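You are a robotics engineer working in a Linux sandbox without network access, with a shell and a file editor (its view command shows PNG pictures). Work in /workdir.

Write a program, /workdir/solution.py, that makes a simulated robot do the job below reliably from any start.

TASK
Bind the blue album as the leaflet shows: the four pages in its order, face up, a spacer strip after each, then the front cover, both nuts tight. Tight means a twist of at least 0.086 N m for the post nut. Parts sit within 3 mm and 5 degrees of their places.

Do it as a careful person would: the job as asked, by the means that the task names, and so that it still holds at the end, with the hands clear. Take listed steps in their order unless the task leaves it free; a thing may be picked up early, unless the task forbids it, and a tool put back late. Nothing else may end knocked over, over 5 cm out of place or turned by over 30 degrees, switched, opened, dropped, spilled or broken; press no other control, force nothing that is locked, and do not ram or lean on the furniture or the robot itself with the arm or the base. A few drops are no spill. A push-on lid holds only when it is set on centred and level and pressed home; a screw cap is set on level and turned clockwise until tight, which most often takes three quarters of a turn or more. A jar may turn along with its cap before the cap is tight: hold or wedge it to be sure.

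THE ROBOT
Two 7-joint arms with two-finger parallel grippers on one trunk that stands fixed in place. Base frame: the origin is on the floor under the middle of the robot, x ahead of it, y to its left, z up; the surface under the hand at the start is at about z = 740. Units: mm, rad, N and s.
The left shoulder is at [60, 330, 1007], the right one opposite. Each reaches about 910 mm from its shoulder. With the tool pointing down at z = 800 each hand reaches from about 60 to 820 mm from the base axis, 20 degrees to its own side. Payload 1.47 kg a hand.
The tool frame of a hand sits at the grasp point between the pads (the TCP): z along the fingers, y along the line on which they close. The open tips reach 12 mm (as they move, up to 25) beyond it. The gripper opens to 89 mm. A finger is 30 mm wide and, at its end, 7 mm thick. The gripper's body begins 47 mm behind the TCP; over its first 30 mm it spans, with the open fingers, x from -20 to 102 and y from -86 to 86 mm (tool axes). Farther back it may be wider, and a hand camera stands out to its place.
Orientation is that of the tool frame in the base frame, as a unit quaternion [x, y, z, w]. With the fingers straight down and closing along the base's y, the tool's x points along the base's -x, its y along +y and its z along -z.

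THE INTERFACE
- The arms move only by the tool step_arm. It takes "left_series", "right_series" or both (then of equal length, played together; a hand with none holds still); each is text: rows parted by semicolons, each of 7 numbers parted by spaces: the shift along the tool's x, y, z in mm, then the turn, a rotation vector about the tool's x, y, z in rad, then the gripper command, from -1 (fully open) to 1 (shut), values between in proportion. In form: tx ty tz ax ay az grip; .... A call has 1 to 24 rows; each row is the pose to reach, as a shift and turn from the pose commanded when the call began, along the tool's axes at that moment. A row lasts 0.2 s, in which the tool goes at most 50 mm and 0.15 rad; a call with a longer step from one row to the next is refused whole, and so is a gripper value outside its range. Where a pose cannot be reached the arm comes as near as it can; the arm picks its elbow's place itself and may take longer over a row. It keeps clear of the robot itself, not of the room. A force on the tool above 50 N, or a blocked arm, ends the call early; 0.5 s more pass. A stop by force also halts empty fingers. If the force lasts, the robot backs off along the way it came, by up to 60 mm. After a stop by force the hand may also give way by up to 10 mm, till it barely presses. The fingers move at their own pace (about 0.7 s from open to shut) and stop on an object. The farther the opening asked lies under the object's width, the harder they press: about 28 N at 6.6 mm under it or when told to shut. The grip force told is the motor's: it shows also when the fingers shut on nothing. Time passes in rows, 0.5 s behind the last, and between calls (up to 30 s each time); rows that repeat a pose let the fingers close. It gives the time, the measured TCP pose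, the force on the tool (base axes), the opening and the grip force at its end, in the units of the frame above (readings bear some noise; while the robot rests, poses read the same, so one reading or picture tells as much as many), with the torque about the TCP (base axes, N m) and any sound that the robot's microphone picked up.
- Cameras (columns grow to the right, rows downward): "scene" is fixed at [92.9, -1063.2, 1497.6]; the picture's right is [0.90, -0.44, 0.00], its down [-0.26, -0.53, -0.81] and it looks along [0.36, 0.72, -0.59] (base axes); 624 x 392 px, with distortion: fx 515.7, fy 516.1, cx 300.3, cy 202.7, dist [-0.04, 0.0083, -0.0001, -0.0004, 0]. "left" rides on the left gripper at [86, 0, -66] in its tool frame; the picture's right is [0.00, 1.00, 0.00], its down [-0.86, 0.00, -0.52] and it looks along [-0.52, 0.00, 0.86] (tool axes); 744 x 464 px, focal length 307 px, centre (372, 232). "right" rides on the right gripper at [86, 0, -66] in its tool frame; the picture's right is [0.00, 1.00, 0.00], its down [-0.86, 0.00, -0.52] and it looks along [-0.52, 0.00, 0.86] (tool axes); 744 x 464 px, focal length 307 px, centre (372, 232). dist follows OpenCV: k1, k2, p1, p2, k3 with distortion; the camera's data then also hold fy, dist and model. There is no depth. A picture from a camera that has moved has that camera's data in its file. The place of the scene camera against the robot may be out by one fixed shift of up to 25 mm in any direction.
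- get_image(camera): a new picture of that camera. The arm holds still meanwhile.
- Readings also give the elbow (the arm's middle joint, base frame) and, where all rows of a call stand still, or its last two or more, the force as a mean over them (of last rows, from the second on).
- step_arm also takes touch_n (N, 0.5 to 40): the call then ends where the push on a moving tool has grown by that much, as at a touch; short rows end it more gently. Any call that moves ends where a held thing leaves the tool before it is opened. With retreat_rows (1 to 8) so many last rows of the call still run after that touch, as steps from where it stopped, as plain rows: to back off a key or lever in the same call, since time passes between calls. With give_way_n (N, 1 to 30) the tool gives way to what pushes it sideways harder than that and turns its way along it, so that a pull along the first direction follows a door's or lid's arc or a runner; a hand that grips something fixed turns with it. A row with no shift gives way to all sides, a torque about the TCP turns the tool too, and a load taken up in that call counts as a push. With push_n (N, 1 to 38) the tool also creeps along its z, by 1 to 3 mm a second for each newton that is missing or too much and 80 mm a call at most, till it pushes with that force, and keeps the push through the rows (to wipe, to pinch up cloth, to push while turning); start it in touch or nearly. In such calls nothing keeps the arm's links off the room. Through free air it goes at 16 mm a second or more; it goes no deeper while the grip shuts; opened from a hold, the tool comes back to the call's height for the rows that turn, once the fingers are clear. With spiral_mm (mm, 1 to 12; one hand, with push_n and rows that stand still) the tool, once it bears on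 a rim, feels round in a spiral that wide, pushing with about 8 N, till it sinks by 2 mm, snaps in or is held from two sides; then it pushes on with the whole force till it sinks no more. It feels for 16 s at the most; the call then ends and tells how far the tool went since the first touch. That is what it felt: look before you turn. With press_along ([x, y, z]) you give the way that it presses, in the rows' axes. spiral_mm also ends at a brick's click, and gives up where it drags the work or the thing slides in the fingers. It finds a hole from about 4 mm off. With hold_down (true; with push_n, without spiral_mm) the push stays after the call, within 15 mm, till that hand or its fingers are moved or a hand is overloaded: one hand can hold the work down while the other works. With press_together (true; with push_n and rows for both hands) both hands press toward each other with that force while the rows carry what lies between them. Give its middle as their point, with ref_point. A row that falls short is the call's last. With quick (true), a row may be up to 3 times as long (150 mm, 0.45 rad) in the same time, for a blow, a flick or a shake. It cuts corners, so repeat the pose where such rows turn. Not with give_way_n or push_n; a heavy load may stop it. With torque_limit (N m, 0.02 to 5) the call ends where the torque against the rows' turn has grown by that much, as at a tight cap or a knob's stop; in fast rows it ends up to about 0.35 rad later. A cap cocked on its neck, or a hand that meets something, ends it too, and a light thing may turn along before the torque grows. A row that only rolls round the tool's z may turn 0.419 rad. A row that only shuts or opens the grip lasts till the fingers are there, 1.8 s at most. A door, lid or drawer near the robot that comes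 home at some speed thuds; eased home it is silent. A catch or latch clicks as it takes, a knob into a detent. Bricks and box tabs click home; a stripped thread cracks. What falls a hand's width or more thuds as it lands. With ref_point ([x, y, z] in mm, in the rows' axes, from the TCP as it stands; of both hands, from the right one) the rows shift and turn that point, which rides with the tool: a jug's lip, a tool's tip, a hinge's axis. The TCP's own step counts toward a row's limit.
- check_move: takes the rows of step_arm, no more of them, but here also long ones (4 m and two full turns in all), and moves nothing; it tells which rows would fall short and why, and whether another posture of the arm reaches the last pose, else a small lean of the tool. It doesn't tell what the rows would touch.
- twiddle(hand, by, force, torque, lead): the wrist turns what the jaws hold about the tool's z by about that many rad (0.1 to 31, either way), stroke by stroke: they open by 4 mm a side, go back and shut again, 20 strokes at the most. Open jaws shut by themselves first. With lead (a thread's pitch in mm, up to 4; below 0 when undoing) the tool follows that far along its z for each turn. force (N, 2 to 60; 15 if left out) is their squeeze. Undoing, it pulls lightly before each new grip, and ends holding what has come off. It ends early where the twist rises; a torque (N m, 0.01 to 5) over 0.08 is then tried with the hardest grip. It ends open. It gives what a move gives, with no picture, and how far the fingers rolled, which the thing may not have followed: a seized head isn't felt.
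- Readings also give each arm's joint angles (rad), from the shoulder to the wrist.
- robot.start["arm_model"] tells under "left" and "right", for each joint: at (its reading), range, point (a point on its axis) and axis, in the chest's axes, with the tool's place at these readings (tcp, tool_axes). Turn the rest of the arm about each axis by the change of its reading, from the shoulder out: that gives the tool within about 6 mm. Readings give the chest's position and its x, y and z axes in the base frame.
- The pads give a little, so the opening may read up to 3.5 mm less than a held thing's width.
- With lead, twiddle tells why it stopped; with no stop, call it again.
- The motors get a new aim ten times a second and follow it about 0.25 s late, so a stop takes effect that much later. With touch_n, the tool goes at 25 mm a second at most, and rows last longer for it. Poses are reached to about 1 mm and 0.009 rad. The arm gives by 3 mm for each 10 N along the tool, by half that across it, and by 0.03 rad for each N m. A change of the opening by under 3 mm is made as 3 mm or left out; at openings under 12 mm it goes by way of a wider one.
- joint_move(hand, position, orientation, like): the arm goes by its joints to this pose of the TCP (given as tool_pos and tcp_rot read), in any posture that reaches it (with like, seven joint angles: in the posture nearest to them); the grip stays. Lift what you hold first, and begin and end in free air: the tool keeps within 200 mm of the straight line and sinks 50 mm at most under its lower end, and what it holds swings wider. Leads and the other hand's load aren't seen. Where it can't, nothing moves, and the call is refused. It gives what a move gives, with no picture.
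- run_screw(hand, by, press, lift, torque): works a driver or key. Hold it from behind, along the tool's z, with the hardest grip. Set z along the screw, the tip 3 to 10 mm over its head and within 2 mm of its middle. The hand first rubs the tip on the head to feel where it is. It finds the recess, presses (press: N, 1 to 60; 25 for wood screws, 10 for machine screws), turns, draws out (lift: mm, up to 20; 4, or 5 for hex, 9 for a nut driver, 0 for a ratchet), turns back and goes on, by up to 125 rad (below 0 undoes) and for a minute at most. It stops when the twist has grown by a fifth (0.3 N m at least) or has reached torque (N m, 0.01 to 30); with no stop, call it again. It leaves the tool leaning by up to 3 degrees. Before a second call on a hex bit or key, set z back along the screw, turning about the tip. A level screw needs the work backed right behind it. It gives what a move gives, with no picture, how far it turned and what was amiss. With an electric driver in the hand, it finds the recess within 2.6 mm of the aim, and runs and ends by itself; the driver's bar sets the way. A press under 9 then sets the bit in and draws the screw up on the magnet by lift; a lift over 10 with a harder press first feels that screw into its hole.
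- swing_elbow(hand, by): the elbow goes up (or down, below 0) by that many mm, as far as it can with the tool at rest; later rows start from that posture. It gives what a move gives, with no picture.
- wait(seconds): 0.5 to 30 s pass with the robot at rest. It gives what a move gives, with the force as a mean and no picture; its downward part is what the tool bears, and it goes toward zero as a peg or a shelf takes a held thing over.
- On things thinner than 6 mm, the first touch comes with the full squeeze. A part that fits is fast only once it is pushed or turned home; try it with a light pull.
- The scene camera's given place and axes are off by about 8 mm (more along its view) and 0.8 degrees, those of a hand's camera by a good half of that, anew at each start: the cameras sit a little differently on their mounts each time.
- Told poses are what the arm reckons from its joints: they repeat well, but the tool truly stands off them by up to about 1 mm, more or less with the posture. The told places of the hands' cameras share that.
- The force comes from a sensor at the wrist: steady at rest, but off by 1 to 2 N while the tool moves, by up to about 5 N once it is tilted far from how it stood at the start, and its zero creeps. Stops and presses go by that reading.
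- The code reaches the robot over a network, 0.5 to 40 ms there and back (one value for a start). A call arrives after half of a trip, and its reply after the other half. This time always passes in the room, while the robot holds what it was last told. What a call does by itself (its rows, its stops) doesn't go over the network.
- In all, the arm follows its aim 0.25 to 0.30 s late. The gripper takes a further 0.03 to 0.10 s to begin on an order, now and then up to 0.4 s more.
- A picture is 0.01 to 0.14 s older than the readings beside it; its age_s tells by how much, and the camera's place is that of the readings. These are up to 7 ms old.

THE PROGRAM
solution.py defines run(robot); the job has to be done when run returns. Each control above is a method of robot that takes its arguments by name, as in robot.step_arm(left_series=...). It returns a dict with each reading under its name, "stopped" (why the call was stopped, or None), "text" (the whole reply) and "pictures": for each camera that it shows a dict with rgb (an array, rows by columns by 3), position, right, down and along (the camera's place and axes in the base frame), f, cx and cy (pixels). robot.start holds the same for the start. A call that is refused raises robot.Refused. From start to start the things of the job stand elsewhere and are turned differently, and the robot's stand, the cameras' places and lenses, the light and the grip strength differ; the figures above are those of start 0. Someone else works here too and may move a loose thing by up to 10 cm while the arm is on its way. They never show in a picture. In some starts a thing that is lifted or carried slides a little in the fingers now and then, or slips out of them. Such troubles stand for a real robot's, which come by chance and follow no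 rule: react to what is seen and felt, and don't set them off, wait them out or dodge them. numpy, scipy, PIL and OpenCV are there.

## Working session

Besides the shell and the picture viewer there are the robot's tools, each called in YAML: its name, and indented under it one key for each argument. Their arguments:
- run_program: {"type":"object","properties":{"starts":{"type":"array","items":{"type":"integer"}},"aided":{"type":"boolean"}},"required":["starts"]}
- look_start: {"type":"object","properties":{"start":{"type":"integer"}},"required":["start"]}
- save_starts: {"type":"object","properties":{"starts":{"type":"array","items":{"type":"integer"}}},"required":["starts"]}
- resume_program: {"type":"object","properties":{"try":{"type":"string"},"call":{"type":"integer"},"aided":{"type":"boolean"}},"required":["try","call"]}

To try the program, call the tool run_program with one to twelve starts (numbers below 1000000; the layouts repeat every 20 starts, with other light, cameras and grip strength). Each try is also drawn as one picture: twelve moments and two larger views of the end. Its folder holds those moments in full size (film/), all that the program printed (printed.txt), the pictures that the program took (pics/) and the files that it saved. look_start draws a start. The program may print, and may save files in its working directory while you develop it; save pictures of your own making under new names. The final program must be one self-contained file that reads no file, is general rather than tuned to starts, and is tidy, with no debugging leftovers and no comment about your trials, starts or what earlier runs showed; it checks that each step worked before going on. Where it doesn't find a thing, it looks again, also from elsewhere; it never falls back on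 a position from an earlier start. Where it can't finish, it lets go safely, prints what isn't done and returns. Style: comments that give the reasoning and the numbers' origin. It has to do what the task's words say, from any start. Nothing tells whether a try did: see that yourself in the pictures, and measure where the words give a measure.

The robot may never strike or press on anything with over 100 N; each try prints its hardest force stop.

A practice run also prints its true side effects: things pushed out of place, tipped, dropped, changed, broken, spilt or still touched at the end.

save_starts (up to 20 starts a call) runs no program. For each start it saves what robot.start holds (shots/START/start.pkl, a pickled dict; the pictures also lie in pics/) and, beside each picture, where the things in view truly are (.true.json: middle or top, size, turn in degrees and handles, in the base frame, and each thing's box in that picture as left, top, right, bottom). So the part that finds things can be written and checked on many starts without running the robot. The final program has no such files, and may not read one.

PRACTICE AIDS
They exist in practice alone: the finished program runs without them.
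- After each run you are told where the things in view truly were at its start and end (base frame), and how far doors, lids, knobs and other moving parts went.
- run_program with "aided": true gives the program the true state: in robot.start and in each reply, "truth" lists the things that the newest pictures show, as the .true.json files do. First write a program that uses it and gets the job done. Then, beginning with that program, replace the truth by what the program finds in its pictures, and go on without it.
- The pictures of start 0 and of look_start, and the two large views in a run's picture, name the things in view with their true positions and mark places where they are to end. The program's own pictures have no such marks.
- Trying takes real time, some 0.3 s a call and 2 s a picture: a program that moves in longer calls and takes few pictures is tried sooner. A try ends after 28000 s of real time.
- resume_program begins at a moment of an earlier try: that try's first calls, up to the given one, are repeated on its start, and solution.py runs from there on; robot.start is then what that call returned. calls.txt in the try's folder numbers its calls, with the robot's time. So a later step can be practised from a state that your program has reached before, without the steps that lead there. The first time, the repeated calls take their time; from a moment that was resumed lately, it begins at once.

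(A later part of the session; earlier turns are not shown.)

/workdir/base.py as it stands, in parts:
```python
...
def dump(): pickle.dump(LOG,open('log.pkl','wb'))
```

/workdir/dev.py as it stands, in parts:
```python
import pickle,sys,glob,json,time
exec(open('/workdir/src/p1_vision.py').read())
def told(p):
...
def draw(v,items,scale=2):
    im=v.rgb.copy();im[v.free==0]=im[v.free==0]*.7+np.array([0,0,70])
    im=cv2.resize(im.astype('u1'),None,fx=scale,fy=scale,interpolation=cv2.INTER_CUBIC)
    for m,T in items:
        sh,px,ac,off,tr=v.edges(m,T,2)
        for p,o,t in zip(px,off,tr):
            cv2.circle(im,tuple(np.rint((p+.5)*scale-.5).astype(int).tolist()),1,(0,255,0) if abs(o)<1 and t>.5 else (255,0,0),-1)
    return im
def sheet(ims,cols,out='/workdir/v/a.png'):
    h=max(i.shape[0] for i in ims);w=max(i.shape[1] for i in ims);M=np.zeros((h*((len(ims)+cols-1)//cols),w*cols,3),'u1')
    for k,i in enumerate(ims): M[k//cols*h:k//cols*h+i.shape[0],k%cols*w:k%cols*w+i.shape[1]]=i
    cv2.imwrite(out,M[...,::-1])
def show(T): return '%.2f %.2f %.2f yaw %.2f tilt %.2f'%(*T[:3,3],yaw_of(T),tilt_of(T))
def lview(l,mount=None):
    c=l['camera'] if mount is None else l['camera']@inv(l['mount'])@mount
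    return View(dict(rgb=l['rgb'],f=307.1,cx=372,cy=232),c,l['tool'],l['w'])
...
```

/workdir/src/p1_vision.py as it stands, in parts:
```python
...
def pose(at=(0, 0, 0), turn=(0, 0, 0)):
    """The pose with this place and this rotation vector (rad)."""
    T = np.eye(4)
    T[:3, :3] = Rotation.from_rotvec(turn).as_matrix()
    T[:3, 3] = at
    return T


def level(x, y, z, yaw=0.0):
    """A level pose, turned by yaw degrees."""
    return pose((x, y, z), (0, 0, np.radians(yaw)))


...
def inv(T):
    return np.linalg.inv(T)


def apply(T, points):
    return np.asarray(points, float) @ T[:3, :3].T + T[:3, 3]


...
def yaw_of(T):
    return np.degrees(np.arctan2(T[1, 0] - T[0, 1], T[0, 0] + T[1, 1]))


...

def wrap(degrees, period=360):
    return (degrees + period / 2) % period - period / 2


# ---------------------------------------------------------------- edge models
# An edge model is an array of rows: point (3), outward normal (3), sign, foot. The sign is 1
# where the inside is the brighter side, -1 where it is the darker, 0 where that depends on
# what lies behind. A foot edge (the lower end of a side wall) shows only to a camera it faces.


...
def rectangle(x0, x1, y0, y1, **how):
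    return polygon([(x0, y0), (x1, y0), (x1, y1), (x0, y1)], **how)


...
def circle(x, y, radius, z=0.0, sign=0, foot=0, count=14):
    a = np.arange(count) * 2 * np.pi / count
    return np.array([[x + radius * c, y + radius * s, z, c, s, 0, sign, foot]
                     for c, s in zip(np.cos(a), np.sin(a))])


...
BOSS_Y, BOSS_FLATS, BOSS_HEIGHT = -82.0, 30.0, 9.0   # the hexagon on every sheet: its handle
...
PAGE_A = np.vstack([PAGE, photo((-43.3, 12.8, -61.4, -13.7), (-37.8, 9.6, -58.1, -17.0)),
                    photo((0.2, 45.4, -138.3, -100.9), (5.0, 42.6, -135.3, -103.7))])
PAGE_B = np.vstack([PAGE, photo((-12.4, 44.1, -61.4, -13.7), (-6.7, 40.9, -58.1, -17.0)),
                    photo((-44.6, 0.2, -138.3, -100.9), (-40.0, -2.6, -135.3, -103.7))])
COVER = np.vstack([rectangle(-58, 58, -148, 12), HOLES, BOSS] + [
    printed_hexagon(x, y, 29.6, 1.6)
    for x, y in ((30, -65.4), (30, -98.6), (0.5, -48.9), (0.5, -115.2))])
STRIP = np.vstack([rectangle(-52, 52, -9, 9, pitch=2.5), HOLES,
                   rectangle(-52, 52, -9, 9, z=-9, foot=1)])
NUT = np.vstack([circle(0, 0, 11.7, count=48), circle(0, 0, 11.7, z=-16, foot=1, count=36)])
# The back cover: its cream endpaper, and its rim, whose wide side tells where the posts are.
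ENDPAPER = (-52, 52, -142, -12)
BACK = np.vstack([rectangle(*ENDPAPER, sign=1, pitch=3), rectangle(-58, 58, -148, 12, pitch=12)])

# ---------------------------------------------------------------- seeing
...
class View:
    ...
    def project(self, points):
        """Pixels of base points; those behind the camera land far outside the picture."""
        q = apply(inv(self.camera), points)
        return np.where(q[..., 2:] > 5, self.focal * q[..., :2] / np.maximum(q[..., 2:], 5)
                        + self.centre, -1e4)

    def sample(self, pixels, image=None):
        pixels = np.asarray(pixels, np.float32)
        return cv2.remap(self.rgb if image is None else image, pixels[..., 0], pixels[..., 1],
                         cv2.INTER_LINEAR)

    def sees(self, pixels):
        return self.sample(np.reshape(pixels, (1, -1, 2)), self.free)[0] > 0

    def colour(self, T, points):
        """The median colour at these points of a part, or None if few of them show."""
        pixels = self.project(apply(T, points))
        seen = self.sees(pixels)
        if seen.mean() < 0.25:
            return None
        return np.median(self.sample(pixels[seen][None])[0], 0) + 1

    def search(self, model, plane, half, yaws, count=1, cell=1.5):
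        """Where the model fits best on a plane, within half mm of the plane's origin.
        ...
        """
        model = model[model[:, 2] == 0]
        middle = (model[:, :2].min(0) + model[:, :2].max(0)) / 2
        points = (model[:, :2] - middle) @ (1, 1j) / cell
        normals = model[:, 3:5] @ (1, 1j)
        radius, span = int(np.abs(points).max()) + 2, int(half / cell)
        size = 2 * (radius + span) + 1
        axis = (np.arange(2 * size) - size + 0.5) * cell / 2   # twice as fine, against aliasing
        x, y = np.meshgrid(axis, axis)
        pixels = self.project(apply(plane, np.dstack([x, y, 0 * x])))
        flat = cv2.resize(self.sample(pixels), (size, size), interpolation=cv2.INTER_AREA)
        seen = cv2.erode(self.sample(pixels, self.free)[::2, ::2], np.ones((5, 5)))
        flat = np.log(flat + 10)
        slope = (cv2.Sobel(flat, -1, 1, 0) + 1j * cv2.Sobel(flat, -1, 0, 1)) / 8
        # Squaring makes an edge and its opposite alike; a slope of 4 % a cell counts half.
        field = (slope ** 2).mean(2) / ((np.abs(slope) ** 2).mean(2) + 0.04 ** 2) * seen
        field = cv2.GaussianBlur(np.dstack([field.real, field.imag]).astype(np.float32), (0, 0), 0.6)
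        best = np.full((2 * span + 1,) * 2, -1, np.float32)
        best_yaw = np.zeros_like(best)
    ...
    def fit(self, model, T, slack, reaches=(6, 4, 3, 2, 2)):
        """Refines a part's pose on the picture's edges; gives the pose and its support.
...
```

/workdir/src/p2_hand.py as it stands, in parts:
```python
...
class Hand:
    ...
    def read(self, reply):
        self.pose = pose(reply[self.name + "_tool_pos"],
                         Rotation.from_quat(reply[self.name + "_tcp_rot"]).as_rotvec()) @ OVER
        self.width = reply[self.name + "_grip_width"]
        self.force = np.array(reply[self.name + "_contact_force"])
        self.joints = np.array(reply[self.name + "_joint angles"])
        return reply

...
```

```bash
cd /workdir && python3 - <<'E'
s=open('src/p1_vision.py').read()
s=s.replace('''ENDPAPER = (-52, 52, -142, -12)
BACK = np.vstack([rectangle(*ENDPAPER, sign=1, pitch=3), rectangle(-58, 58, -148, 12, pitch=12)])
''','''ENDPAPER = rectangle(-52, 52, -142, -12, sign=1, pitch=3)
BACK = np.vstack([ENDPAPER, rectangle(-58, 58, -148, 12, pitch=12)])
''')
s=s.replace('''def wrap(degrees, period=360):
    return (degrees + period / 2) % period - period / 2
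''','''def wrap(degrees, period=360):
    return (degrees + period / 2) % period - period / 2


def grid(xs, ys, z=0.0):
    """Points on a plane, as rows (ys) by columns (xs) by 3."""
    x, y = np.meshgrid(xs, ys)
    return np.dstack([x, y, np.full(x.shape, z)])
''')
s=s.replace('''        x, y = np.meshgrid(axis, axis)
        pixels = self.project(apply(plane, np.dstack([x, y, 0 * x])))
''','''        pixels = self.project(apply(plane, grid(axis, axis)))
''')
s=s.replace('''        pixels = self.project(apply(T, points))
        seen = self.sees(pixels)
''','''        pixels = self.project(apply(T, points)).reshape(-1, 2)
        seen = self.sees(pixels)
''')
open('src/p1_vision.py','w').write(s)
E
cat > src/p2_parts.py <<'E'


# ---------------------------------------------------------------- the parts

# Colours as they show in white light.
COLOURS = {"pink": (185, 75, 145), "yellow": (205, 185, 70), "black": (60, 60, 60),
           "teal": (50, 155, 160), "blue": (50, 62, 110), "wood": (180, 130, 85),
           "steel": (150, 150, 155)}


def off_colour(rgb, name):
    """How far a colour is from a named one in log colour; brightness doesn't count."""
    return np.inf if rgb is None else float(np.std(np.log(np.divide(rgb, COLOURS[name]))))


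class Kind:
    """A kind of loose part: how it looks and how it is held."""

    def __init__(self, name, colour, model, thick, width, period=360):
        self.name, self.colour, self.model, self.thick = name, colour, model, thick
        self.width = width     # between the pads
        self.period = period   # the least turn (degrees) after which it looks the same
        self.is_sheet = period == 360
        low, high = model[:, :2].min(0), model[:, :2].max(0)
        self.middle = np.append((low + high) / 2, 0)
        self.face = grid(*np.linspace(0.8 * low + 0.2 * high, 0.2 * low + 0.8 * high, 9).T)
        # Where the finger tips go: beside a sheet's boss, or down at another part's foot.
        self.handle = pose((0, BOSS_Y, 0) if self.is_sheet else (0, 0, -thick))


PAGES = {colour: Kind(colour + " page", colour, model, 3, BOSS_FLATS) for colour, model in
         (("pink", PAGE_A), ("yellow", PAGE_B), ("black", PAGE_A), ("teal", PAGE_B))}
FRONT = Kind("front cover", "blue", COVER, 4, BOSS_FLATS)
SPACER = Kind("spacer strip", "wood", STRIP, 9, 18, period=180)
POST_NUT = Kind("post nut", "steel", NUT, 16, 24, period=4)
KINDS = [*PAGES.values(), FRONT, SPACER, POST_NUT]

# ---------------------------------------------------------------- the leaflet
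# The leaflet's frame lies in the middle of its lower edge, x to the reader's right, y up the
# sheet, which leans at 60 degrees. Its steps stand in rows of five panels.
PANEL = np.array([81.6, 88.3])


def panel(step):
    """The middle of a step's panel."""
    row, column = divmod(step - 1, 5)
    return PANEL * (column - 2, 2.5 - row) + (0, 8)


def find_leaflet(view, album):
    """The pose, beyond the album, at which the picture best matches the leaflet's layout."""
    cell = 4.0
    xs, ys = np.arange(-204, 205, cell), np.arange(12, 270, cell)
    drawings = [(*panel(step) - (0, 11), 35, 23) for step in range(1, 12)]
    drawings += [(-38, 50, 48, 33), (124, 46, 54, 38)]   # the bound album's two pictures
    x, y, _ = grid(xs, ys).transpose(2, 0, 1)
    layout = sum(np.hypot((x - cx) / rx, (y - cy) / ry) < 1 for cx, cy, rx, ry in drawings)
    # Ink is what is darker, in any channel, than the paper round it; so shadows don't count.
    smooth = cv2.GaussianBlur(view.rgb, (0, 0), 1.5) + 1
    paper = cv2.morphologyEx(smooth, cv2.MORPH_CLOSE, np.ones((61, 61)))
    ink = np.minimum(1 - (smooth / paper).min(2), 0.5) * view.free
    band = grid(np.arange(-504, 505, cell), ys)   # 300 mm more to either side
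    best = -1, None
    for ahead, yaw in itertools.product(np.arange(80, 280, 5), np.arange(-30, 31, 2.5)):
        T = level(album[0, 3] + ahead, album[1, 3] - 70, album[2, 3] - 13, yaw - 90) \
            @ pose(turn=(np.radians(60), 0, 0))   # its foot is on the table, 13 mm lower
        match = cv2.matchTemplate(view.sample(view.project(apply(T, band)), ink),
                                  layout.astype(np.float32), cv2.TM_CCOEFF_NORMED)[0]
        if match.max() > best[0]:
            best = match.max(), T @ pose((cell * match.argmax() - 300, 0, 0))
    return best


def read_leaflet(view, album):
    """The pages in the leaflet's order (its steps 2, 4, 6 and 8), or None if that isn't clear."""
    match, T = find_leaflet(view, album)
    # The new page is drawn as a slanted patch in the middle of its panel.
    patch = grid(np.linspace(-28, 28, 25), np.linspace(-11, 11, 11)) \
        @ np.array([[1, -0.17, 0], [0.35, 1, 0], [0, 0, 1]])
    colours = [view.colour(T, patch + (*panel(step) - (2, 1), 0)) for step in (2, 4, 6, 8)]
    misfits = sorted((sum(map(off_colour, colours, order)), order)
                     for order in itertools.permutations(PAGES))
    log('leaflet', round(float(match), 2), show(T), colours, misfits[:2])  #DBG
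    if match < 0.5 or not misfits[0][0] + 0.2 < misfits[1][0]:
        return None
    return [PAGES[colour] for colour in misfits[0][1]]
E
git mv 2>/dev/null; mv src/p2_hand.py src/p3_hand.py
sed -i "s#exec(open('/workdir/src/p1_vision.py').read())#exec(open('/workdir/src/p1_vision.py').read());exec(open('/workdir/src/p2_parts.py').read());log=print#" dev.py
cat > t8.py <<'E'
exec(open('dev.py').read())
PAPER=ENDPAPER
C=np.array([(x,y,0) for x in (-52,52) for y in (-142,-12)])
CAL={}
for s in (0,4,6,11,14,18):
  D=pickle.load(open(f'runs/007_start{s}/log.pkl','rb'))
  for arm in ('left','right'):
    L=[l for l in D['log'] if l['arm']==arm and l['tag']=='cal']
    rough=D['album'][arm].copy();rough[2,3]=753
    obs=[];qs=[]
    for l in L:
        v=lview(l,np.eye(4))
        sc,T=v.search(PAPER,rough@pose((0,-77,0)),40,range(-9,10,3))[0]
        T,q=v.fit(PAPER,T,(10,10,10,5,5,5),(14,10,6,4,3,2,2));obs.append((v,T));qs.append((round(sc,2),round(q,2)))
    def res(x):
        m=pose(x[:3],x[3:6]);A=level(*x[6:]);r=[]
        for v,T in obs: r.append(v.project(apply(v.camera@inv(m)@inv(v.camera)@A,C))-v.project(apply(T,C)))
        return np.ravel(r)
    r=least_squares(res,[0]*6+[*rough[:3,3],yaw_of(rough)])
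    CAL[s,arm]=(pose(r.x[:3],r.x[3:6]),level(*r.x[6:]))
    l=[l for l in D['log'] if l['arm']==arm and l['tag']=='leaflet'][0]
    t=time.time();o=read_leaflet(lview(l,CAL[s,arm][0]),CAL[s,arm][1]);print('   ',s,arm,o and [k.colour for k in o],round(time.time()-t,1))
pickle.dump(CAL,open('cal7.pkl','wb'))
E
python3 t8.py 2>&1 | sed 's/array(//g;s/, dtype=float32)//g' | cut -c1-330
```

```text
leaflet 0.67 701.52 -124.03 740.18 yaw -92.50 tilt 60.00 [[119.34375,  64.28125,  83.00781], None, [49.148438, 44.021484, 39.07422 ], [ 71.02734, 101.77539,  94.91992]] [(inf, ('black', 'pink', 'teal', 'yellow')), (inf, ('black', 'pink', 'yellow', 'teal'))]
    0 left None 1.4
leaflet 0.67 697.01 -119.67 739.93 yaw -92.50 tilt 60.00 [[74.68359, 56.75   , 79.125  ], None, [50.72461 , 56.851562, 57.41211 ], [59.29297 , 86.5625  , 94.484375]] [(inf, ('black', 'pink', 'teal', 'yellow')), (inf, ('black', 'pink', 'yellow', 'teal'))]
    0 right None 1.4
leaflet 0.65 808.49 154.58 740.14 yaw -100.00 tilt 60.00 [None, [118.890625, 105.055664,  57.765625], [58.71582 , 49.898926, 44.64258 ], [56.65625, 71.6709 , 69.2334 ]] [(inf, ('black', 'pink', 'teal', 'yellow')), (inf, ('black', 'pink', 'yellow', 'teal'))]
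    4 left None 1.3
leaflet 0.69 807.71 154.18 739.06 yaw -100.00 tilt 60.00 [[66.00586, 34.97461, 47.40625], [77.75   , 69.375  , 35.83203], [39.34375 , 34.75    , 31.583984], [39.0625  , 52.13672 , 49.595703]] [(0.8029613564889213, ('pink', 'yellow', 'black', 'teal')), (1.045202838400083, ('pink', 'yellow', 'teal', 'black'))]
    4 right ['pink', 'yellow', 'black', 'teal'] 1.8
leaflet 0.67 651.95 -38.17 740.02 yaw -87.50 tilt 60.00 [[194.53906 ,  94.44336 ,  97.336914], [139.3789 , 119.18555,  58.36328], [106.2168 ,  79.91406,  54.84375], [69.984375, 98.60547 , 80.86328 ]] [(1.082484961920742, ('pink', 'yellow', 'black', 'teal')), (1.297776757716725, ('pink', 'yellow', 'teal', 'black'))]
    6 left ['pink', 'yellow', 'black', 'teal'] 1.5
leaflet 0.68 651.92 -38.96 739.30 yaw -87.50 tilt 60.00 [[109.46875 ,  66.825195,  65.65234 ], [142.83594 , 114.384766,  57.776367], [108.62891 ,  83.612305,  61.21875 ], [76.70117, 91.16797, 77.96875]] [(1.1334629343222256, ('pink', 'yellow', 'black', 'teal')), (1.2256755016063905, ('pink', 'yellow', 'teal', 'black'))]
    6 right None 1.5
leaflet 0.7 755.32 -45.91 740.52 yaw -100.00 tilt 60.00 [[94.515625, 56.581055, 70.90625 ], [135.44531 , 120.73535 ,  71.677734], [52.6416  , 47.      , 41.171875], [61.648438, 78.9375  , 76.3125  ]] [(0.937904902345238, ('pink', 'yellow', 'black', 'teal')), (1.1428736717078054, ('pink', 'yellow', 'teal', 'black'))]
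    11 left ['pink', 'yellow', 'black', 'teal'] 1.9
leaflet 0.65 752.23 -50.80 739.74 yaw -97.50 tilt 60.00 [[103.390625,  57.515625,  76.21875 ], [131.17188, 114.12598,  65.1875 ], None, [59.152344, 84.90625 , 83.9375  ]] [(inf, ('black', 'pink', 'teal', 'yellow')), (inf, ('black', 'pink', 'yellow', 'teal'))]
    11 right None 1.6
leaflet 0.65 643.44 176.83 741.65 yaw -82.50 tilt 60.00 [None, [118.49219 , 100.72461 ,  51.726562], [50.339844, 40.625   , 33.13867 ], [56.813477, 71.48828 , 64.046875]] [(inf, ('black', 'pink', 'teal', 'yellow')), (inf, ('black', 'pink', 'yellow', 'teal'))]
    14 left None 1.5
leaflet 0.68 644.22 178.91 739.88 yaw -82.50 tilt 60.00 [None, [123.890625, 104.27734 ,  54.78125 ], [58.271484, 48.5625  , 38.762695], [57.5    , 76.99219, 69.125  ]] [(inf, ('black', 'pink', 'teal', 'yellow')), (inf, ('black', 'pink', 'yellow', 'teal'))]
    14 right None 1.7
leaflet 0.67 622.11 -70.25 740.03 yaw -82.50 tilt 60.00 [[107.68945,  57.8125 ,  72.26758], None, [63.944336, 55.691406, 44.96875 ], [66.51953, 85.25   , 78.625  ]] [(inf, ('black', 'pink', 'teal', 'yellow')), (inf, ('black', 'pink', 'yellow', 'teal'))]
    18 left None 1.6
leaflet 0.65 619.28 -66.98 739.69 yaw -82.50 tilt 60.00 [[91.890625, 51.04297 , 61.895508], None, [54.3125  , 48.614258, 38.311523], [72.31641, 83.95117, 77.83203]] [(inf, ('black', 'pink', 'teal', 'yellow')), (inf, ('black', 'pink', 'yellow', 'teal'))]
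    18 right None 1.9
```

```bash
cd /workdir && python3 - <<'E'
s=open('src/p2_parts.py').read()
i=s.index('def find_leaflet')
s=s[:i]+'''def find_leaflet(view, ink, album):
    """The pose beyond the album at which the ink best matches the layout, and that match."""
    cell = 4.0
    xs, ys = np.arange(-204, 205, cell), np.arange(12, 270, cell)
    drawings = [(*panel(step) - (0, 11), 35, 23) for step in range(1, 12)]
    drawings += [(-38, 50, 48, 33), (124, 46, 54, 38)]   # the bound album's two pictures
    x, y, _ = grid(xs, ys).transpose(2, 0, 1)
    layout = sum(np.hypot((x - cx) / rx, (y - cy) / ry) < 1 for cx, cy, rx, ry in drawings)
    band = grid(np.arange(-504, 505, cell), ys)   # 300 mm more to either side
    best = None, -1
    for ahead, yaw in itertools.product(np.arange(80, 280, 5), np.arange(-30, 31, 2.5)):
        T = level(album[0, 3] + ahead, album[1, 3] - 70, album[2, 3] - 13, yaw - 90) \\
            @ pose(turn=(np.radians(60), 0, 0))   # its foot is on the table, 13 mm lower
        match = cv2.matchTemplate(view.sample(view.project(apply(T, band)), ink),
                                  layout.astype(np.float32), cv2.TM_CCOEFF_NORMED)[0]
        if match.max() > best[1]:
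            best = T @ pose((cell * match.argmax() - 300, 0, 0)), match.max()
    return best


def read_leaflet(view, album):
    """The pages in the leaflet's order (its steps 2, 4, 6 and 8), or None if that isn't clear."""
    # Dividing by the paper round each pixel takes out shadows and the colour of the light.
    smooth = cv2.GaussianBlur(view.rgb, (0, 0), 0.7) + 1
    tint = smooth / cv2.morphologyEx(smooth, cv2.MORPH_CLOSE, np.ones((45, 45)))
    T, match = find_leaflet(view, np.minimum(1 - tint.min(2), 0.5) * view.free, album)
    # The new page is a slanted patch in the middle of its panel; each pixel there votes for
    # the nearest page colour, or for none if it is nearer the pale colours of the photos.
    patch = grid(np.linspace(-28, 28, 25), np.linspace(-11, 11, 11)).reshape(1, -1, 3) \\
        @ np.array([[1, -0.17, 0], [0.35, 1, 0], [0, 0, 1]])
    palette = np.array([COLOURS[name] for name in PAGES] + [(190, 190, 190), (150, 120, 100)]) / 255
    votes = []
    for step in (2, 4, 6, 8):
        pixels = view.project(apply(T, patch + (*panel(step) - (2, 1), 0)))
        seen = view.sample(pixels, tint)[0][view.sees(pixels)]
        nearest = np.linalg.norm(seen[:, None] - palette, axis=2).argmin(1)
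        votes.append(np.bincount(nearest, minlength=6)[:4] / patch.shape[1])
    order = np.argmax(votes, axis=1)
    log('leaflet', round(float(match), 2), show(T), np.round(votes, 2).tolist())  #DBG
    if match < 0.45 or len(set(order)) < 4 or np.max(votes, axis=1).min() < 0.12:
        return None
    return [list(PAGES.values())[k] for k in order]
'''
open('src/p2_parts.py','w').write(s)
E
python3 t8.py 2>&1 | sed 's/array(//g;s/, dtype=float32)//g' | cut -c1-330
```

```text
leaflet 0.65 701.52 -124.03 740.18 yaw -92.50 tilt 60.00 [[0.4, 0.03, 0.0, 0.01], [0.0, 0.01, 0.0, 0.0], [0.0, 0.04, 0.51, 0.0], [0.0, 0.0, 0.07, 0.4]]
    0 left None 1.4
leaflet 0.64 697.01 -119.67 739.93 yaw -92.50 tilt 60.00 [[0.41, 0.03, 0.0, 0.02], [0.0, 0.01, 0.0, 0.0], [0.0, 0.03, 0.39, 0.01], [0.0, 0.0, 0.03, 0.37]]
    0 right None 1.7
leaflet 0.62 808.49 154.58 740.14 yaw -100.00 tilt 60.00 [[0.06, 0.0, 0.0, 0.0], [0.0, 0.42, 0.01, 0.0], [0.0, 0.04, 0.29, 0.0], [0.0, 0.0, 0.09, 0.36]]
    4 left None 2.0
leaflet 0.66 807.71 154.18 739.06 yaw -100.00 tilt 60.00 [[0.3, 0.04, 0.02, 0.0], [0.0, 0.43, 0.01, 0.0], [0.0, 0.03, 0.4, 0.0], [0.0, 0.0, 0.09, 0.35]]
    4 right ['pink', 'yellow', 'black', 'teal'] 1.5
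leaflet 0.64 651.95 -38.17 740.02 yaw -87.50 tilt 60.00 [[0.43, 0.04, 0.0, 0.0], [0.0, 0.44, 0.02, 0.0], [0.0, 0.05, 0.42, 0.0], [0.0, 0.0, 0.06, 0.4]]
    6 left ['pink', 'yellow', 'black', 'teal'] 1.3
leaflet 0.66 646.92 -38.96 739.30 yaw -87.50 tilt 60.00 [[0.39, 0.04, 0.0, 0.01], [0.0, 0.33, 0.01, 0.0], [0.0, 0.04, 0.28, 0.0], [0.0, 0.0, 0.02, 0.32]]
    6 right ['pink', 'yellow', 'black', 'teal'] 1.3
leaflet 0.67 755.32 -45.91 740.52 yaw -100.00 tilt 60.00 [[0.43, 0.03, 0.0, 0.0], [0.0, 0.45, 0.01, 0.0], [0.0, 0.04, 0.37, 0.0], [0.0, 0.0, 0.03, 0.37]]
    11 left ['pink', 'yellow', 'black', 'teal'] 1.7
leaflet 0.62 752.23 -50.80 739.74 yaw -97.50 tilt 60.00 [[0.36, 0.03, 0.03, 0.01], [0.0, 0.43, 0.02, 0.0], [0.0, 0.0, 0.0, 0.0], [0.0, 0.0, 0.07, 0.38]]
    11 right None 1.7
leaflet 0.63 643.44 176.83 741.65 yaw -82.50 tilt 60.00 [[0.0, 0.0, 0.0, 0.0], [0.0, 0.47, 0.01, 0.0], [0.0, 0.05, 0.48, 0.0], [0.0, 0.0, 0.05, 0.37]]
    14 left None 1.4
leaflet 0.65 644.22 178.91 739.88 yaw -82.50 tilt 60.00 [[0.0, 0.0, 0.0, 0.0], [0.0, 0.47, 0.01, 0.0], [0.0, 0.05, 0.49, 0.0], [0.0, 0.0, 0.05, 0.39]]
    14 right None 2.1
leaflet 0.65 622.11 -70.25 740.03 yaw -82.50 tilt 60.00 [[0.4, 0.03, 0.0, 0.01], [0.0, 0.0, 0.0, 0.0], [0.0, 0.05, 0.41, 0.0], [0.0, 0.0, 0.03, 0.4]]
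    18 left None 1.4
leaflet 0.62 619.80 -70.95 739.69 yaw -82.50 tilt 60.00 [[0.42, 0.04, 0.01, 0.0], [0.0, 0.0, 0.0, 0.0], [0.0, 0.05, 0.44, 0.0], [0.0, 0.0, 0.03, 0.38]]
    18 right None 2.0
```

```bash
cd /workdir && cat > t9.py <<'E'
exec(open('dev.py').read())
CAL=pickle.load(open('cal7.pkl','rb'))
def things(s):
    th={}
    for f in glob.glob(f'shots/{s}/pics/*.true.json'):
        t=json.load(open(f));t=t if isinstance(t,list) else t['things']
        for o in t: th[o['name'],tuple(o['centre'])]=o
    return list(th.values())
out={k.name:[[],[]] for k in KINDS}
for s in (0,4,6,11,14,18):
  D=pickle.load(open(f'runs/007_start{s}/log.pkl','rb'));TH=things(s)
  for l in D['log']:
    if l['tag']!='survey': continue
    m,A=CAL[s,l['arm']];v=lview(l,m);t0=time.time()
    c=l['tool'][:3,3]
    for k in KINDS:
        plane=level(c[0],c[1],A[2,3]-4+k.thick)
        for sc,T in v.search(k.model,plane,210,range(0,k.period,4),count=2 if k.is_sheet else 5,cell=2 if k.is_sheet else 1.5):
            T,q=v.fit(k.model,T,(5,5,1,1,1,5))
            p=apply(T,k.middle)
            d=min(np.linalg.norm(p[:2]-o['centre'][:2]) for o in TH if o['name']==k.name)
            col=v.colour(T,k.face);oc=off_colour(col,k.colour)
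            best=min(COLOURS,key=lambda n:off_colour(col,n))
            out[k.name][int(d<5)].append((round(q,2),round(sc,2),round(oc,2),best,round(d,1),s))
  print(s,round(time.time()-t0,1))
pickle.dump(out,open('o9.pkl','wb'))
for k,(bad,good) in out.items():
    print(k,len(good),'maxd',max(g[4] for g in good));print('  good',sorted(good)[:5],'maxoff',sorted(g[2] for g in good)[-3:],set(g[3] for g in good));print('  bad',sorted([b for b in bad if b[2]<.3])[::-1][:6])
E
python3 t9.py | sed 's/np.float64(\([0-9.]*\))/\1/g'
```

```text
0 2.9
4 2.8
6 2.8
11 3.8
14 2.8
18 3.4
pink page 11 maxd 1.8
  good [(0.97, 0.4, 0.09, 'pink', 1.6, 4), (0.97, 0.4, 0.14, 'pink', 1.8, 14), (0.97, 0.41, 0.16, 'pink', 1.0, 6), (0.97, 0.44, 0.23, 'steel', 0.1, 0), (0.97, 0.7, 0.19, 'pink', 1.3, 6)] maxoff [0.19, 0.23, 0.24] {'steel', 'pink'}
  bad []
yellow page 12 maxd 1.6
  good [(0.94, 0.75, 0.04, 'yellow', 0.5, 6), (0.96, 0.72, 0.07, 'yellow', 1.6, 14), (0.97, 0.75, 0.1, 'yellow', 0.9, 18), (0.97, 0.75, 0.15, 'wood', 0.5, 11), (0.98, 0.74, 0.13, 'wood', 1.0, 0)] maxoff [0.14, 0.15, 0.16] {'wood', 'yellow'}
  bad [(0.48, 0.39, 0.07, 'yellow', 28.6, 6), (0.45, 0.39, 0.14, 'wood', 27.7, 0), (0.45, 0.38, 0.17, 'wood', 27.9, 4), (0.44, 0.39, 0.17, 'wood', 27.5, 11), (0.4, 0.38, 0.09, 'yellow', 23.4, 14), (0.39, 0.39, 0.12, 'yellow', 23.4, 18)]
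black page 12 maxd 2.3
  good [(0.9, 0.68, 0.11, 'black', 1.4, 18), (0.91, 0.63, 0.13, 'black', 2.2, 14), (0.92, 0.68, 0.09, 'black', 0.6, 4), (0.93, 0.68, 0.17, 'black', 2.3, 6), (0.94, 0.69, 0.14, 'steel', 1.7, 0)] maxoff [0.15, 0.17, 0.23] {'steel', 'black', 'wood'}
  bad [(1.0, 0.79, 0.26, 'pink', 161.8, 18), (1.0, 0.73, 0.25, 'pink', 155.7, 4), (1.0, 0.71, 0.26, 'pink', 154.5, 11), (0.99, 0.72, 0.2, 'steel', 155.4, 0), (0.99, 0.71, 0.24, 'pink', 155.8, 14), (0.98, 0.38, 0.29, 'pink', 154.8, 11)]
teal page 6 maxd 1.5
  good [(0.99, 0.72, 0.49, 'steel', 0.3, 18), (0.99, 0.73, 0.52, 'steel', 0.1, 4), (0.99, 0.75, 0.42, 'steel', 0.5, 11), (1.0, 0.69, 0.47, 'steel', 1.5, 14), (1.0, 0.75, 0.45, 'steel', 0.6, 0)] maxoff [0.49, 0.52, 0.58] {'steel', 'black'}
  bad []Traceback (most recent call last):
  File "/workdir/t9.py", line 28, in <module>
    print(k,len(good),'maxd',max(g[4] for g in good));print('  good',sorted(good)[:5],'maxoff',sorted(g[2] for g in good)[-3:],set(g[3] for g in good));print('  bad',sorted([b for b in bad if b[2]<.3])[::-1][:6])
                             ~~~^^^^^^^^^^^^^^^^^^^^
ValueError: max() iterable argument is empty
```

```bash
cd /workdir && python3 - <<'E'
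s=open('src/p2_parts.py').read()
s=s.replace('''        self.face = grid(*np.linspace(0.8 * low + 0.2 * high, 0.2 * low + 0.8 * high, 9).T)
''','''        outline = model[(model[:, 2] == 0) & (model[:, 6] == 0)]
        self.face = outline[:, :3] - 4 * outline[:, 3:6]   # the margin: it is plain on all parts
''')
open('src/p2_parts.py','w').write(s)
E
sed -i 's/plane,210/plane,290/; s/max(g\[4\] for g in good)/max([0]+[g[4] for g in good])/' t9.py; python3 t9.py | sed 's/np.float64(\([0-9.]*\))/\1/g'
```

```text
0 4.8
4 4.9
6 4.7
11 4.6
14 4.9
18 4.8
pink page 11 maxd 1.8
  good [(0.97, 0.4, 0.08, 'pink', 1.6, 4), (0.97, 0.4, 0.12, 'pink', 1.8, 14), (0.97, 0.41, 0.15, 'pink', 1.0, 6), (0.97, 0.44, 0.19, 'pink', 0.1, 0), (0.97, 0.7, 0.13, 'pink', 1.3, 6)] maxoff [0.15, 0.19, 0.19] {'pink'}
  bad []
yellow page 12 maxd 1.6
  good [(0.94, 0.75, 0.05, 'yellow', 0.5, 6), (0.96, 0.72, 0.08, 'yellow', 1.6, 14), (0.97, 0.75, 0.1, 'yellow', 0.9, 18), (0.97, 0.75, 0.15, 'wood', 0.5, 11), (0.98, 0.74, 0.12, 'wood', 1.0, 0)] maxoff [0.14, 0.15, 0.15] {'wood', 'yellow'}
  bad [(0.48, 0.39, 0.26, 'wood', 28.6, 6), (0.4, 0.38, 0.19, 'wood', 23.4, 14), (0.39, 0.39, 0.2, 'wood', 23.4, 18)]
black page 12 maxd 2.3
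  good [(0.9, 0.68, 0.02, 'black', 1.4, 18), (0.91, 0.63, 0.05, 'black', 2.2, 14), (0.92, 0.68, 0.03, 'steel', 0.6, 4), (0.93, 0.68, 0.14, 'black', 2.3, 6), (0.94, 0.69, 0.2, 'blue', 1.7, 0)] maxoff [0.14, 0.19, 0.2] {'steel', 'black', 'blue'}
  bad [(0.99, 0.72, 0.26, 'pink', 155.4, 0), (0.97, 0.44, 0.26, 'pink', 155.1, 0), (0.5, 0.41, 0.29, 'wood', 429.7, 11), (0.43, 0.35, 0.1, 'black', 67.1, 18)]
teal page 6 maxd 1.5
  good [(0.99, 0.72, 0.16, 'teal', 0.3, 18), (0.99, 0.73, 0.13, 'teal', 0.1, 4), (0.99, 0.75, 0.11, 'teal', 0.5, 11), (1.0, 0.69, 0.17, 'teal', 1.5, 14), (1.0, 0.75, 0.14, 'teal', 0.6, 0)] maxoff [0.16, 0.17, 0.19] {'teal'}
  bad []
front cover 12 maxd 3.5
  good [(0.78, 0.45, 0.24, 'steel', 1.7, 6), (0.8, 0.45, 0.1, 'blue', 2.1, 0), (0.83, 0.45, 0.16, 'blue', 2.0, 18), (0.84, 0.47, 0.16, 'steel', 3.5, 14), (0.85, 0.43, 0.12, 'blue', 0.6, 11)] maxoff [0.18, 0.21, 0.24] {'steel', 'blue'}
  bad [(0.35, 0.33, 0.29, 'steel', 270.9, 4), (0.34, 0.31, 0.17, 'blue', 266.5, 0), (0.34, 0.25, 0.27, 'steel', 242.9, 4), (0.32, 0.26, 0.22, 'steel', 412.1, 0), (0.26, 0.26, 0.27, 'steel', 300.1, 11)]
spacer strip 40 maxd 3.0
  good [(0.81, 0.55, 0.01, 'wood', 0.7, 6), (0.81, 0.79, 0.08, 'wood', 0.4, 4), (0.81, 0.82, 0.01, 'wood', 1.4, 6), (0.82, 0.83, 0.02, 'wood', 1.1, 6), (0.83, 0.77, 0.06, 'wood', 2.5, 0)] maxoff [0.23, 0.23, 0.24] {'black', 'wood'}
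  bad [(0.77, 0.53, 0.2, 'black', 194.0, 6), (0.72, 0.53, 0.05, 'wood', 16.8, 18), (0.71, 0.53, 0.03, 'wood', 16.0, 6), (0.71, 0.52, 0.07, 'wood', 15.2, 0), (0.71, 0.51, 0.08, 'wood', 16.9, 4), (0.69, 0.51, 0.03, 'wood', 17.2, 6)]
post nut 23 maxd 4.1
  good [(0.5, 0.85, 0.06, 'black', 1.6, 14), (0.54, 0.86, 0.01, 'steel', 3.0, 4), (0.56, 0.84, 0.03, 'black', 2.2, 18), (0.58, 0.85, 0.15, 'steel', 1.4, 0), (0.59, 0.83, 0.01, 'steel', 1.6, 11)] maxoff [0.11, 0.12, 0.15] {'steel', 'black'}
  bad [(0.83, 0.74, 0.29, 'wood', 124.9, 11), (0.67, 0.56, 0.09, 'black', 178.0, 11), (0.62, 0.58, 0.13, 'black', 175.8, 14), (0.62, 0.49, 0.29, 'wood', 129.0, 11), (0.61, 0.57, 0.1, 'black', 177.9, 4), (0.57, 0.66, 0.14, 'black', 118.6, 18)]
```

```bash
cd /workdir && cat > t10.py <<'E'
exec(open('dev.py').read())
CAL=pickle.load(open('cal7.pkl','rb'))
ims=[]
for s in (0,4,6,11,14,18):
  D=pickle.load(open(f'runs/007_start{s}/log.pkl','rb'));n=0
  for l in D['log']:
    if l['tag']!='cal': continue
    m,A=CAL[s,l['arm']];v=lview(l,m)
    for y in (-68-113,-68+113):
        T=A@pose((-87,y,12));p=v.project(T[:3,3]);d=np.linalg.norm(v.camera[:3,3]-T[:3,3])
        if d<185 and 45<p[0]<700 and 45<p[1]<420 and v.sees(p)[0] and n<5:
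            n+=1
            sc,T=v.search(NUT,T,10,[0],cell=1)[0];T2,q=v.fit(NUT,T,(5,5,1,1,1,.1));T3,q3=v.fit(NUT[:48],T,(5,5,1,1,1,.1))
            im=draw(v,[(NUT,T2)],3);x,y=(p*3).astype(int);im=im[y-130:y+130,x-130:x+130].copy();cv2.putText(im,'%.2f %.2f %.2f'%(sc,q,q3),(3,15),0,.5,(255,255,0));ims.append(im)
sheet(ims[:24],6)
E
python3 t10.py
```

```text
(no output)
```

View /workdir/v/a.png

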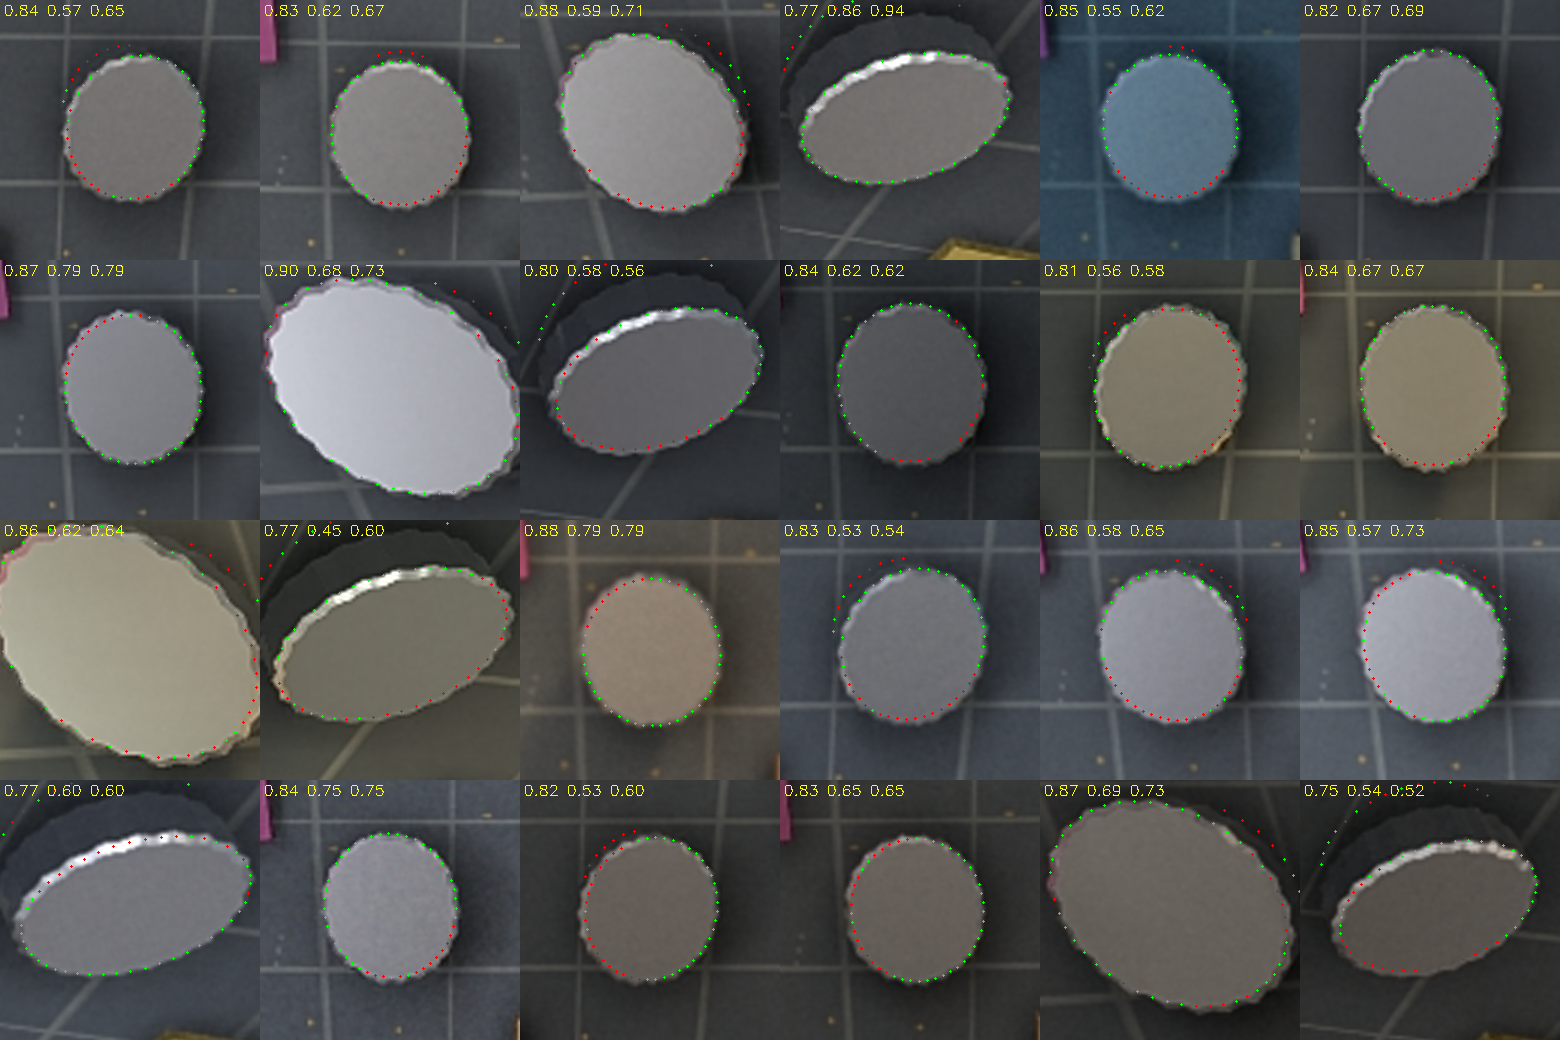

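```bash
cd /workdir && cat > t11.py <<'E'
exec(open('dev.py').read())
CAL=pickle.load(open('cal7.pkl','rb'))
R={}
for s in (0,4,6,11,14,18):
  D=pickle.load(open(f'runs/007_start{s}/log.pkl','rb'));n=0
  for l in D['log']:
    if l['tag']!='cal': continue
    m,A=CAL[s,l['arm']];v=lview(l,m)
    for y in (-68-113,-68+113):
        T0=A@pose((-87,y,12));p=v.project(T0[:3,3]);d=np.linalg.norm(v.camera[:3,3]-T0[:3,3])
        if d<220 and 45<p[0]<700 and 45<p[1]<420 and v.sees(p)[0]:
          for r in (11.7,12,12.2,12.4):
           for sg in (0,1):
            M=circle(0,0,r,sign=sg,count=48)
            sc,T=v.search(M,T0,10,[0],cell=1)[0];T2,q=v.fit(M,T,(5,5,.1,.1,.1,.1));R.setdefault((r,sg),[]).append((sc,q,*(T2[:2,3]-T0[:2,3])))
for k,a in R.items(): a=np.array(a);print(k,len(a),a.mean(0).round(2),a.min(0).round(2),a.std(0).round(2))
E
python3 t11.py
```

```text
(11.7, 0) 61 [ 0.83  0.66 -0.19 -0.09] [ 0.64  0.42 -1.75 -2.31] [0.05 0.14 0.53 0.71]
(11.7, 1) 61 [ 0.83  0.63 -0.2  -0.1 ] [ 0.64  0.42 -1.75 -2.3 ] [0.05 0.14 0.53 0.71]
(12, 0) 61 [ 0.86  0.93 -0.16  0.06] [ 0.67  0.64 -1.38 -2.27] [0.04 0.1  0.46 0.65]
(12, 1) 61 [ 0.86  0.93 -0.16  0.06] [ 0.67  0.64 -1.38 -2.27] [0.04 0.1  0.46 0.65]
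(12.2, 0) 61 [ 0.86  0.92 -0.1   0.09] [ 0.69  0.65 -1.71 -2.23] [0.03 0.09 0.47 0.65]
(12.2, 1) 61 [ 0.86  0.92 -0.1   0.09] [ 0.69  0.65 -1.71 -2.23] [0.03 0.09 0.47 0.65]
(12.4, 0) 61 [0.84 0.73 0.03 0.13] [ 0.69  0.48 -1.57 -1.95] [0.03 0.13 0.5  0.68]
(12.4, 1) 61 [0.84 0.73 0.03 0.13] [ 0.69  0.48 -1.55 -1.96] [0.03 0.13 0.5  0.68]
```

```bash
cd /workdir && df -h . | tail -1 && du -sh runs && ls runs/007_start0 runs/007_start0/pics | head -20 && sed -n 1,12p runs/006_start1/calls.txt | cut -c1-200 && python3 - <<'E'
import pickle
st=pickle.load(open('shots/0/start.pkl','rb'));print(st.keys());print(st['text'][:1500])
E
grep -n "stopped\|touch" runs/006_start1/printed.txt | head -5
```

```text
/dev/vda        252G  1.9G   80G   3% /
445M	runs
runs/007_start0:
calls.txt
film
film.png
log.pkl
pics
printed.txt
solution.py

runs/007_start0/pics:
000_left.json
000_left.png
000_right.json
000_right.png
000_scene.json
000_scene.png
005_left.json
005_left.png
006_right.json
006_right.png
1 1.4 s step_arm
2 3.0 s step_arm
3 4.7 s step_arm
4 5.6 s step_arm
5 5.6 s get_image
6 6.5 s step_arm
7 7.7 s step_arm
8 8.6 s step_arm
9 9.5 s step_arm
10 10.4 s step_arm
11 11.3 s step_arm
12 11.4 s get_image
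dict_keys(['stopped', 'text', 't', 'left_tool_pos', 'left_tcp_rot', 'left_contact_force', 'left_ft_torque', 'left_grip_width', 'left_grip_force', 'left_joint angles', 'left_elbow', 'right_tool_pos', 'right_tcp_rot', 'right_contact_force', 'right_ft_torque', 'right_grip_width', 'right_grip_force', 'right_joint angles', 'right_elbow', 'chest position', 'chest axes', 'pictures', 'arm_model'])
t: 0.0
left_tool_pos: [431.5, 167.4, 1020.3]
left_tcp_rot: [0.0, 1.0, 0.0, 0.0]
left_contact_force: [0.0, 0.0, 0.0]
left_ft_torque: [0.0, 0.0, 0.0]
left_grip_width: 88.8
left_grip_force: 0.0
left_joint angles: [0.686, -0.253, -0.246, 2.143, -0.065, 1.244, -2.674]
left_elbow: [49.0, 355.0, 1303.0]
right_tool_pos: [554.5, -238.3, 1001.9]
right_tcp_rot: [-0.001, 1.0, 0.001, 0.0]
right_contact_force: [0.0, 0.0, 0.0]
right_ft_torque: [0.0, 0.0, 0.0]
right_grip_width: 88.8
right_grip_force: 0.0
right_joint angles: [-1.08, 0.609, 1.581, 1.798, -0.621, 1.391, -2.512]
right_elbow: [184.9, -453.0, 1248.0]
chest position: [-0.0, -0.0, 1007.0]
chest axes: [[1.0, 0.0004, 0.0], [-0.0004, 1.0, 0.0], [0.0, 0.0, 1.0]]
4:r to [585.  -64.1 780.5] p [585.  -63.9 782.8] F [ 0.   0.1 -0.1] T [-0.02 -0.02 -0.01] w 29.9 27.9 t 26.8 stopped in row 11 (right hand): the force on the tool changed by as much as was asked; the []
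40:l to [582.7 -56.3 816.5] p [582.1 -56.6 841.2] F [-0.2  0.3 -0.7] T [-0.05  0.    0.01] w 29.9 28.4 t 162.3 stopped in row 3 (left hand): the force on the tool changed by as much as was asked; the c []
45:l to [585.   18.  831.5] p [584.9  17.5 844.1] F [-0.3 -0.2  2.7] T [-0.06  0.03  0.  ] w 18.0 27.6 t 179.3 stopped in row 3 (left hand): the force on the tool changed by as much as was asked; the c []
46:l spiral p [585.1  18.3 832. ] F [-0.2  0.3  0.4] T [-0.02 -0.04  0.  ] w 18.0 28.1 t 190.4 stopped in row 2 (left hand): it sank and bears again, or is held from two sides; the comm ['the left tool went since the first touch: [0.4, 0.8, -12.2]']
47:l to [585.1  18.3 816.5] p [585.3  18.3 831.9] F [-0.2  0.2 -0.5] T [-0.04 -0.04  0.01] w 18.0 28.3 t 191.4 stopped in row 3 (left hand): the force on the tool changed by as much as was asked; the c []
```

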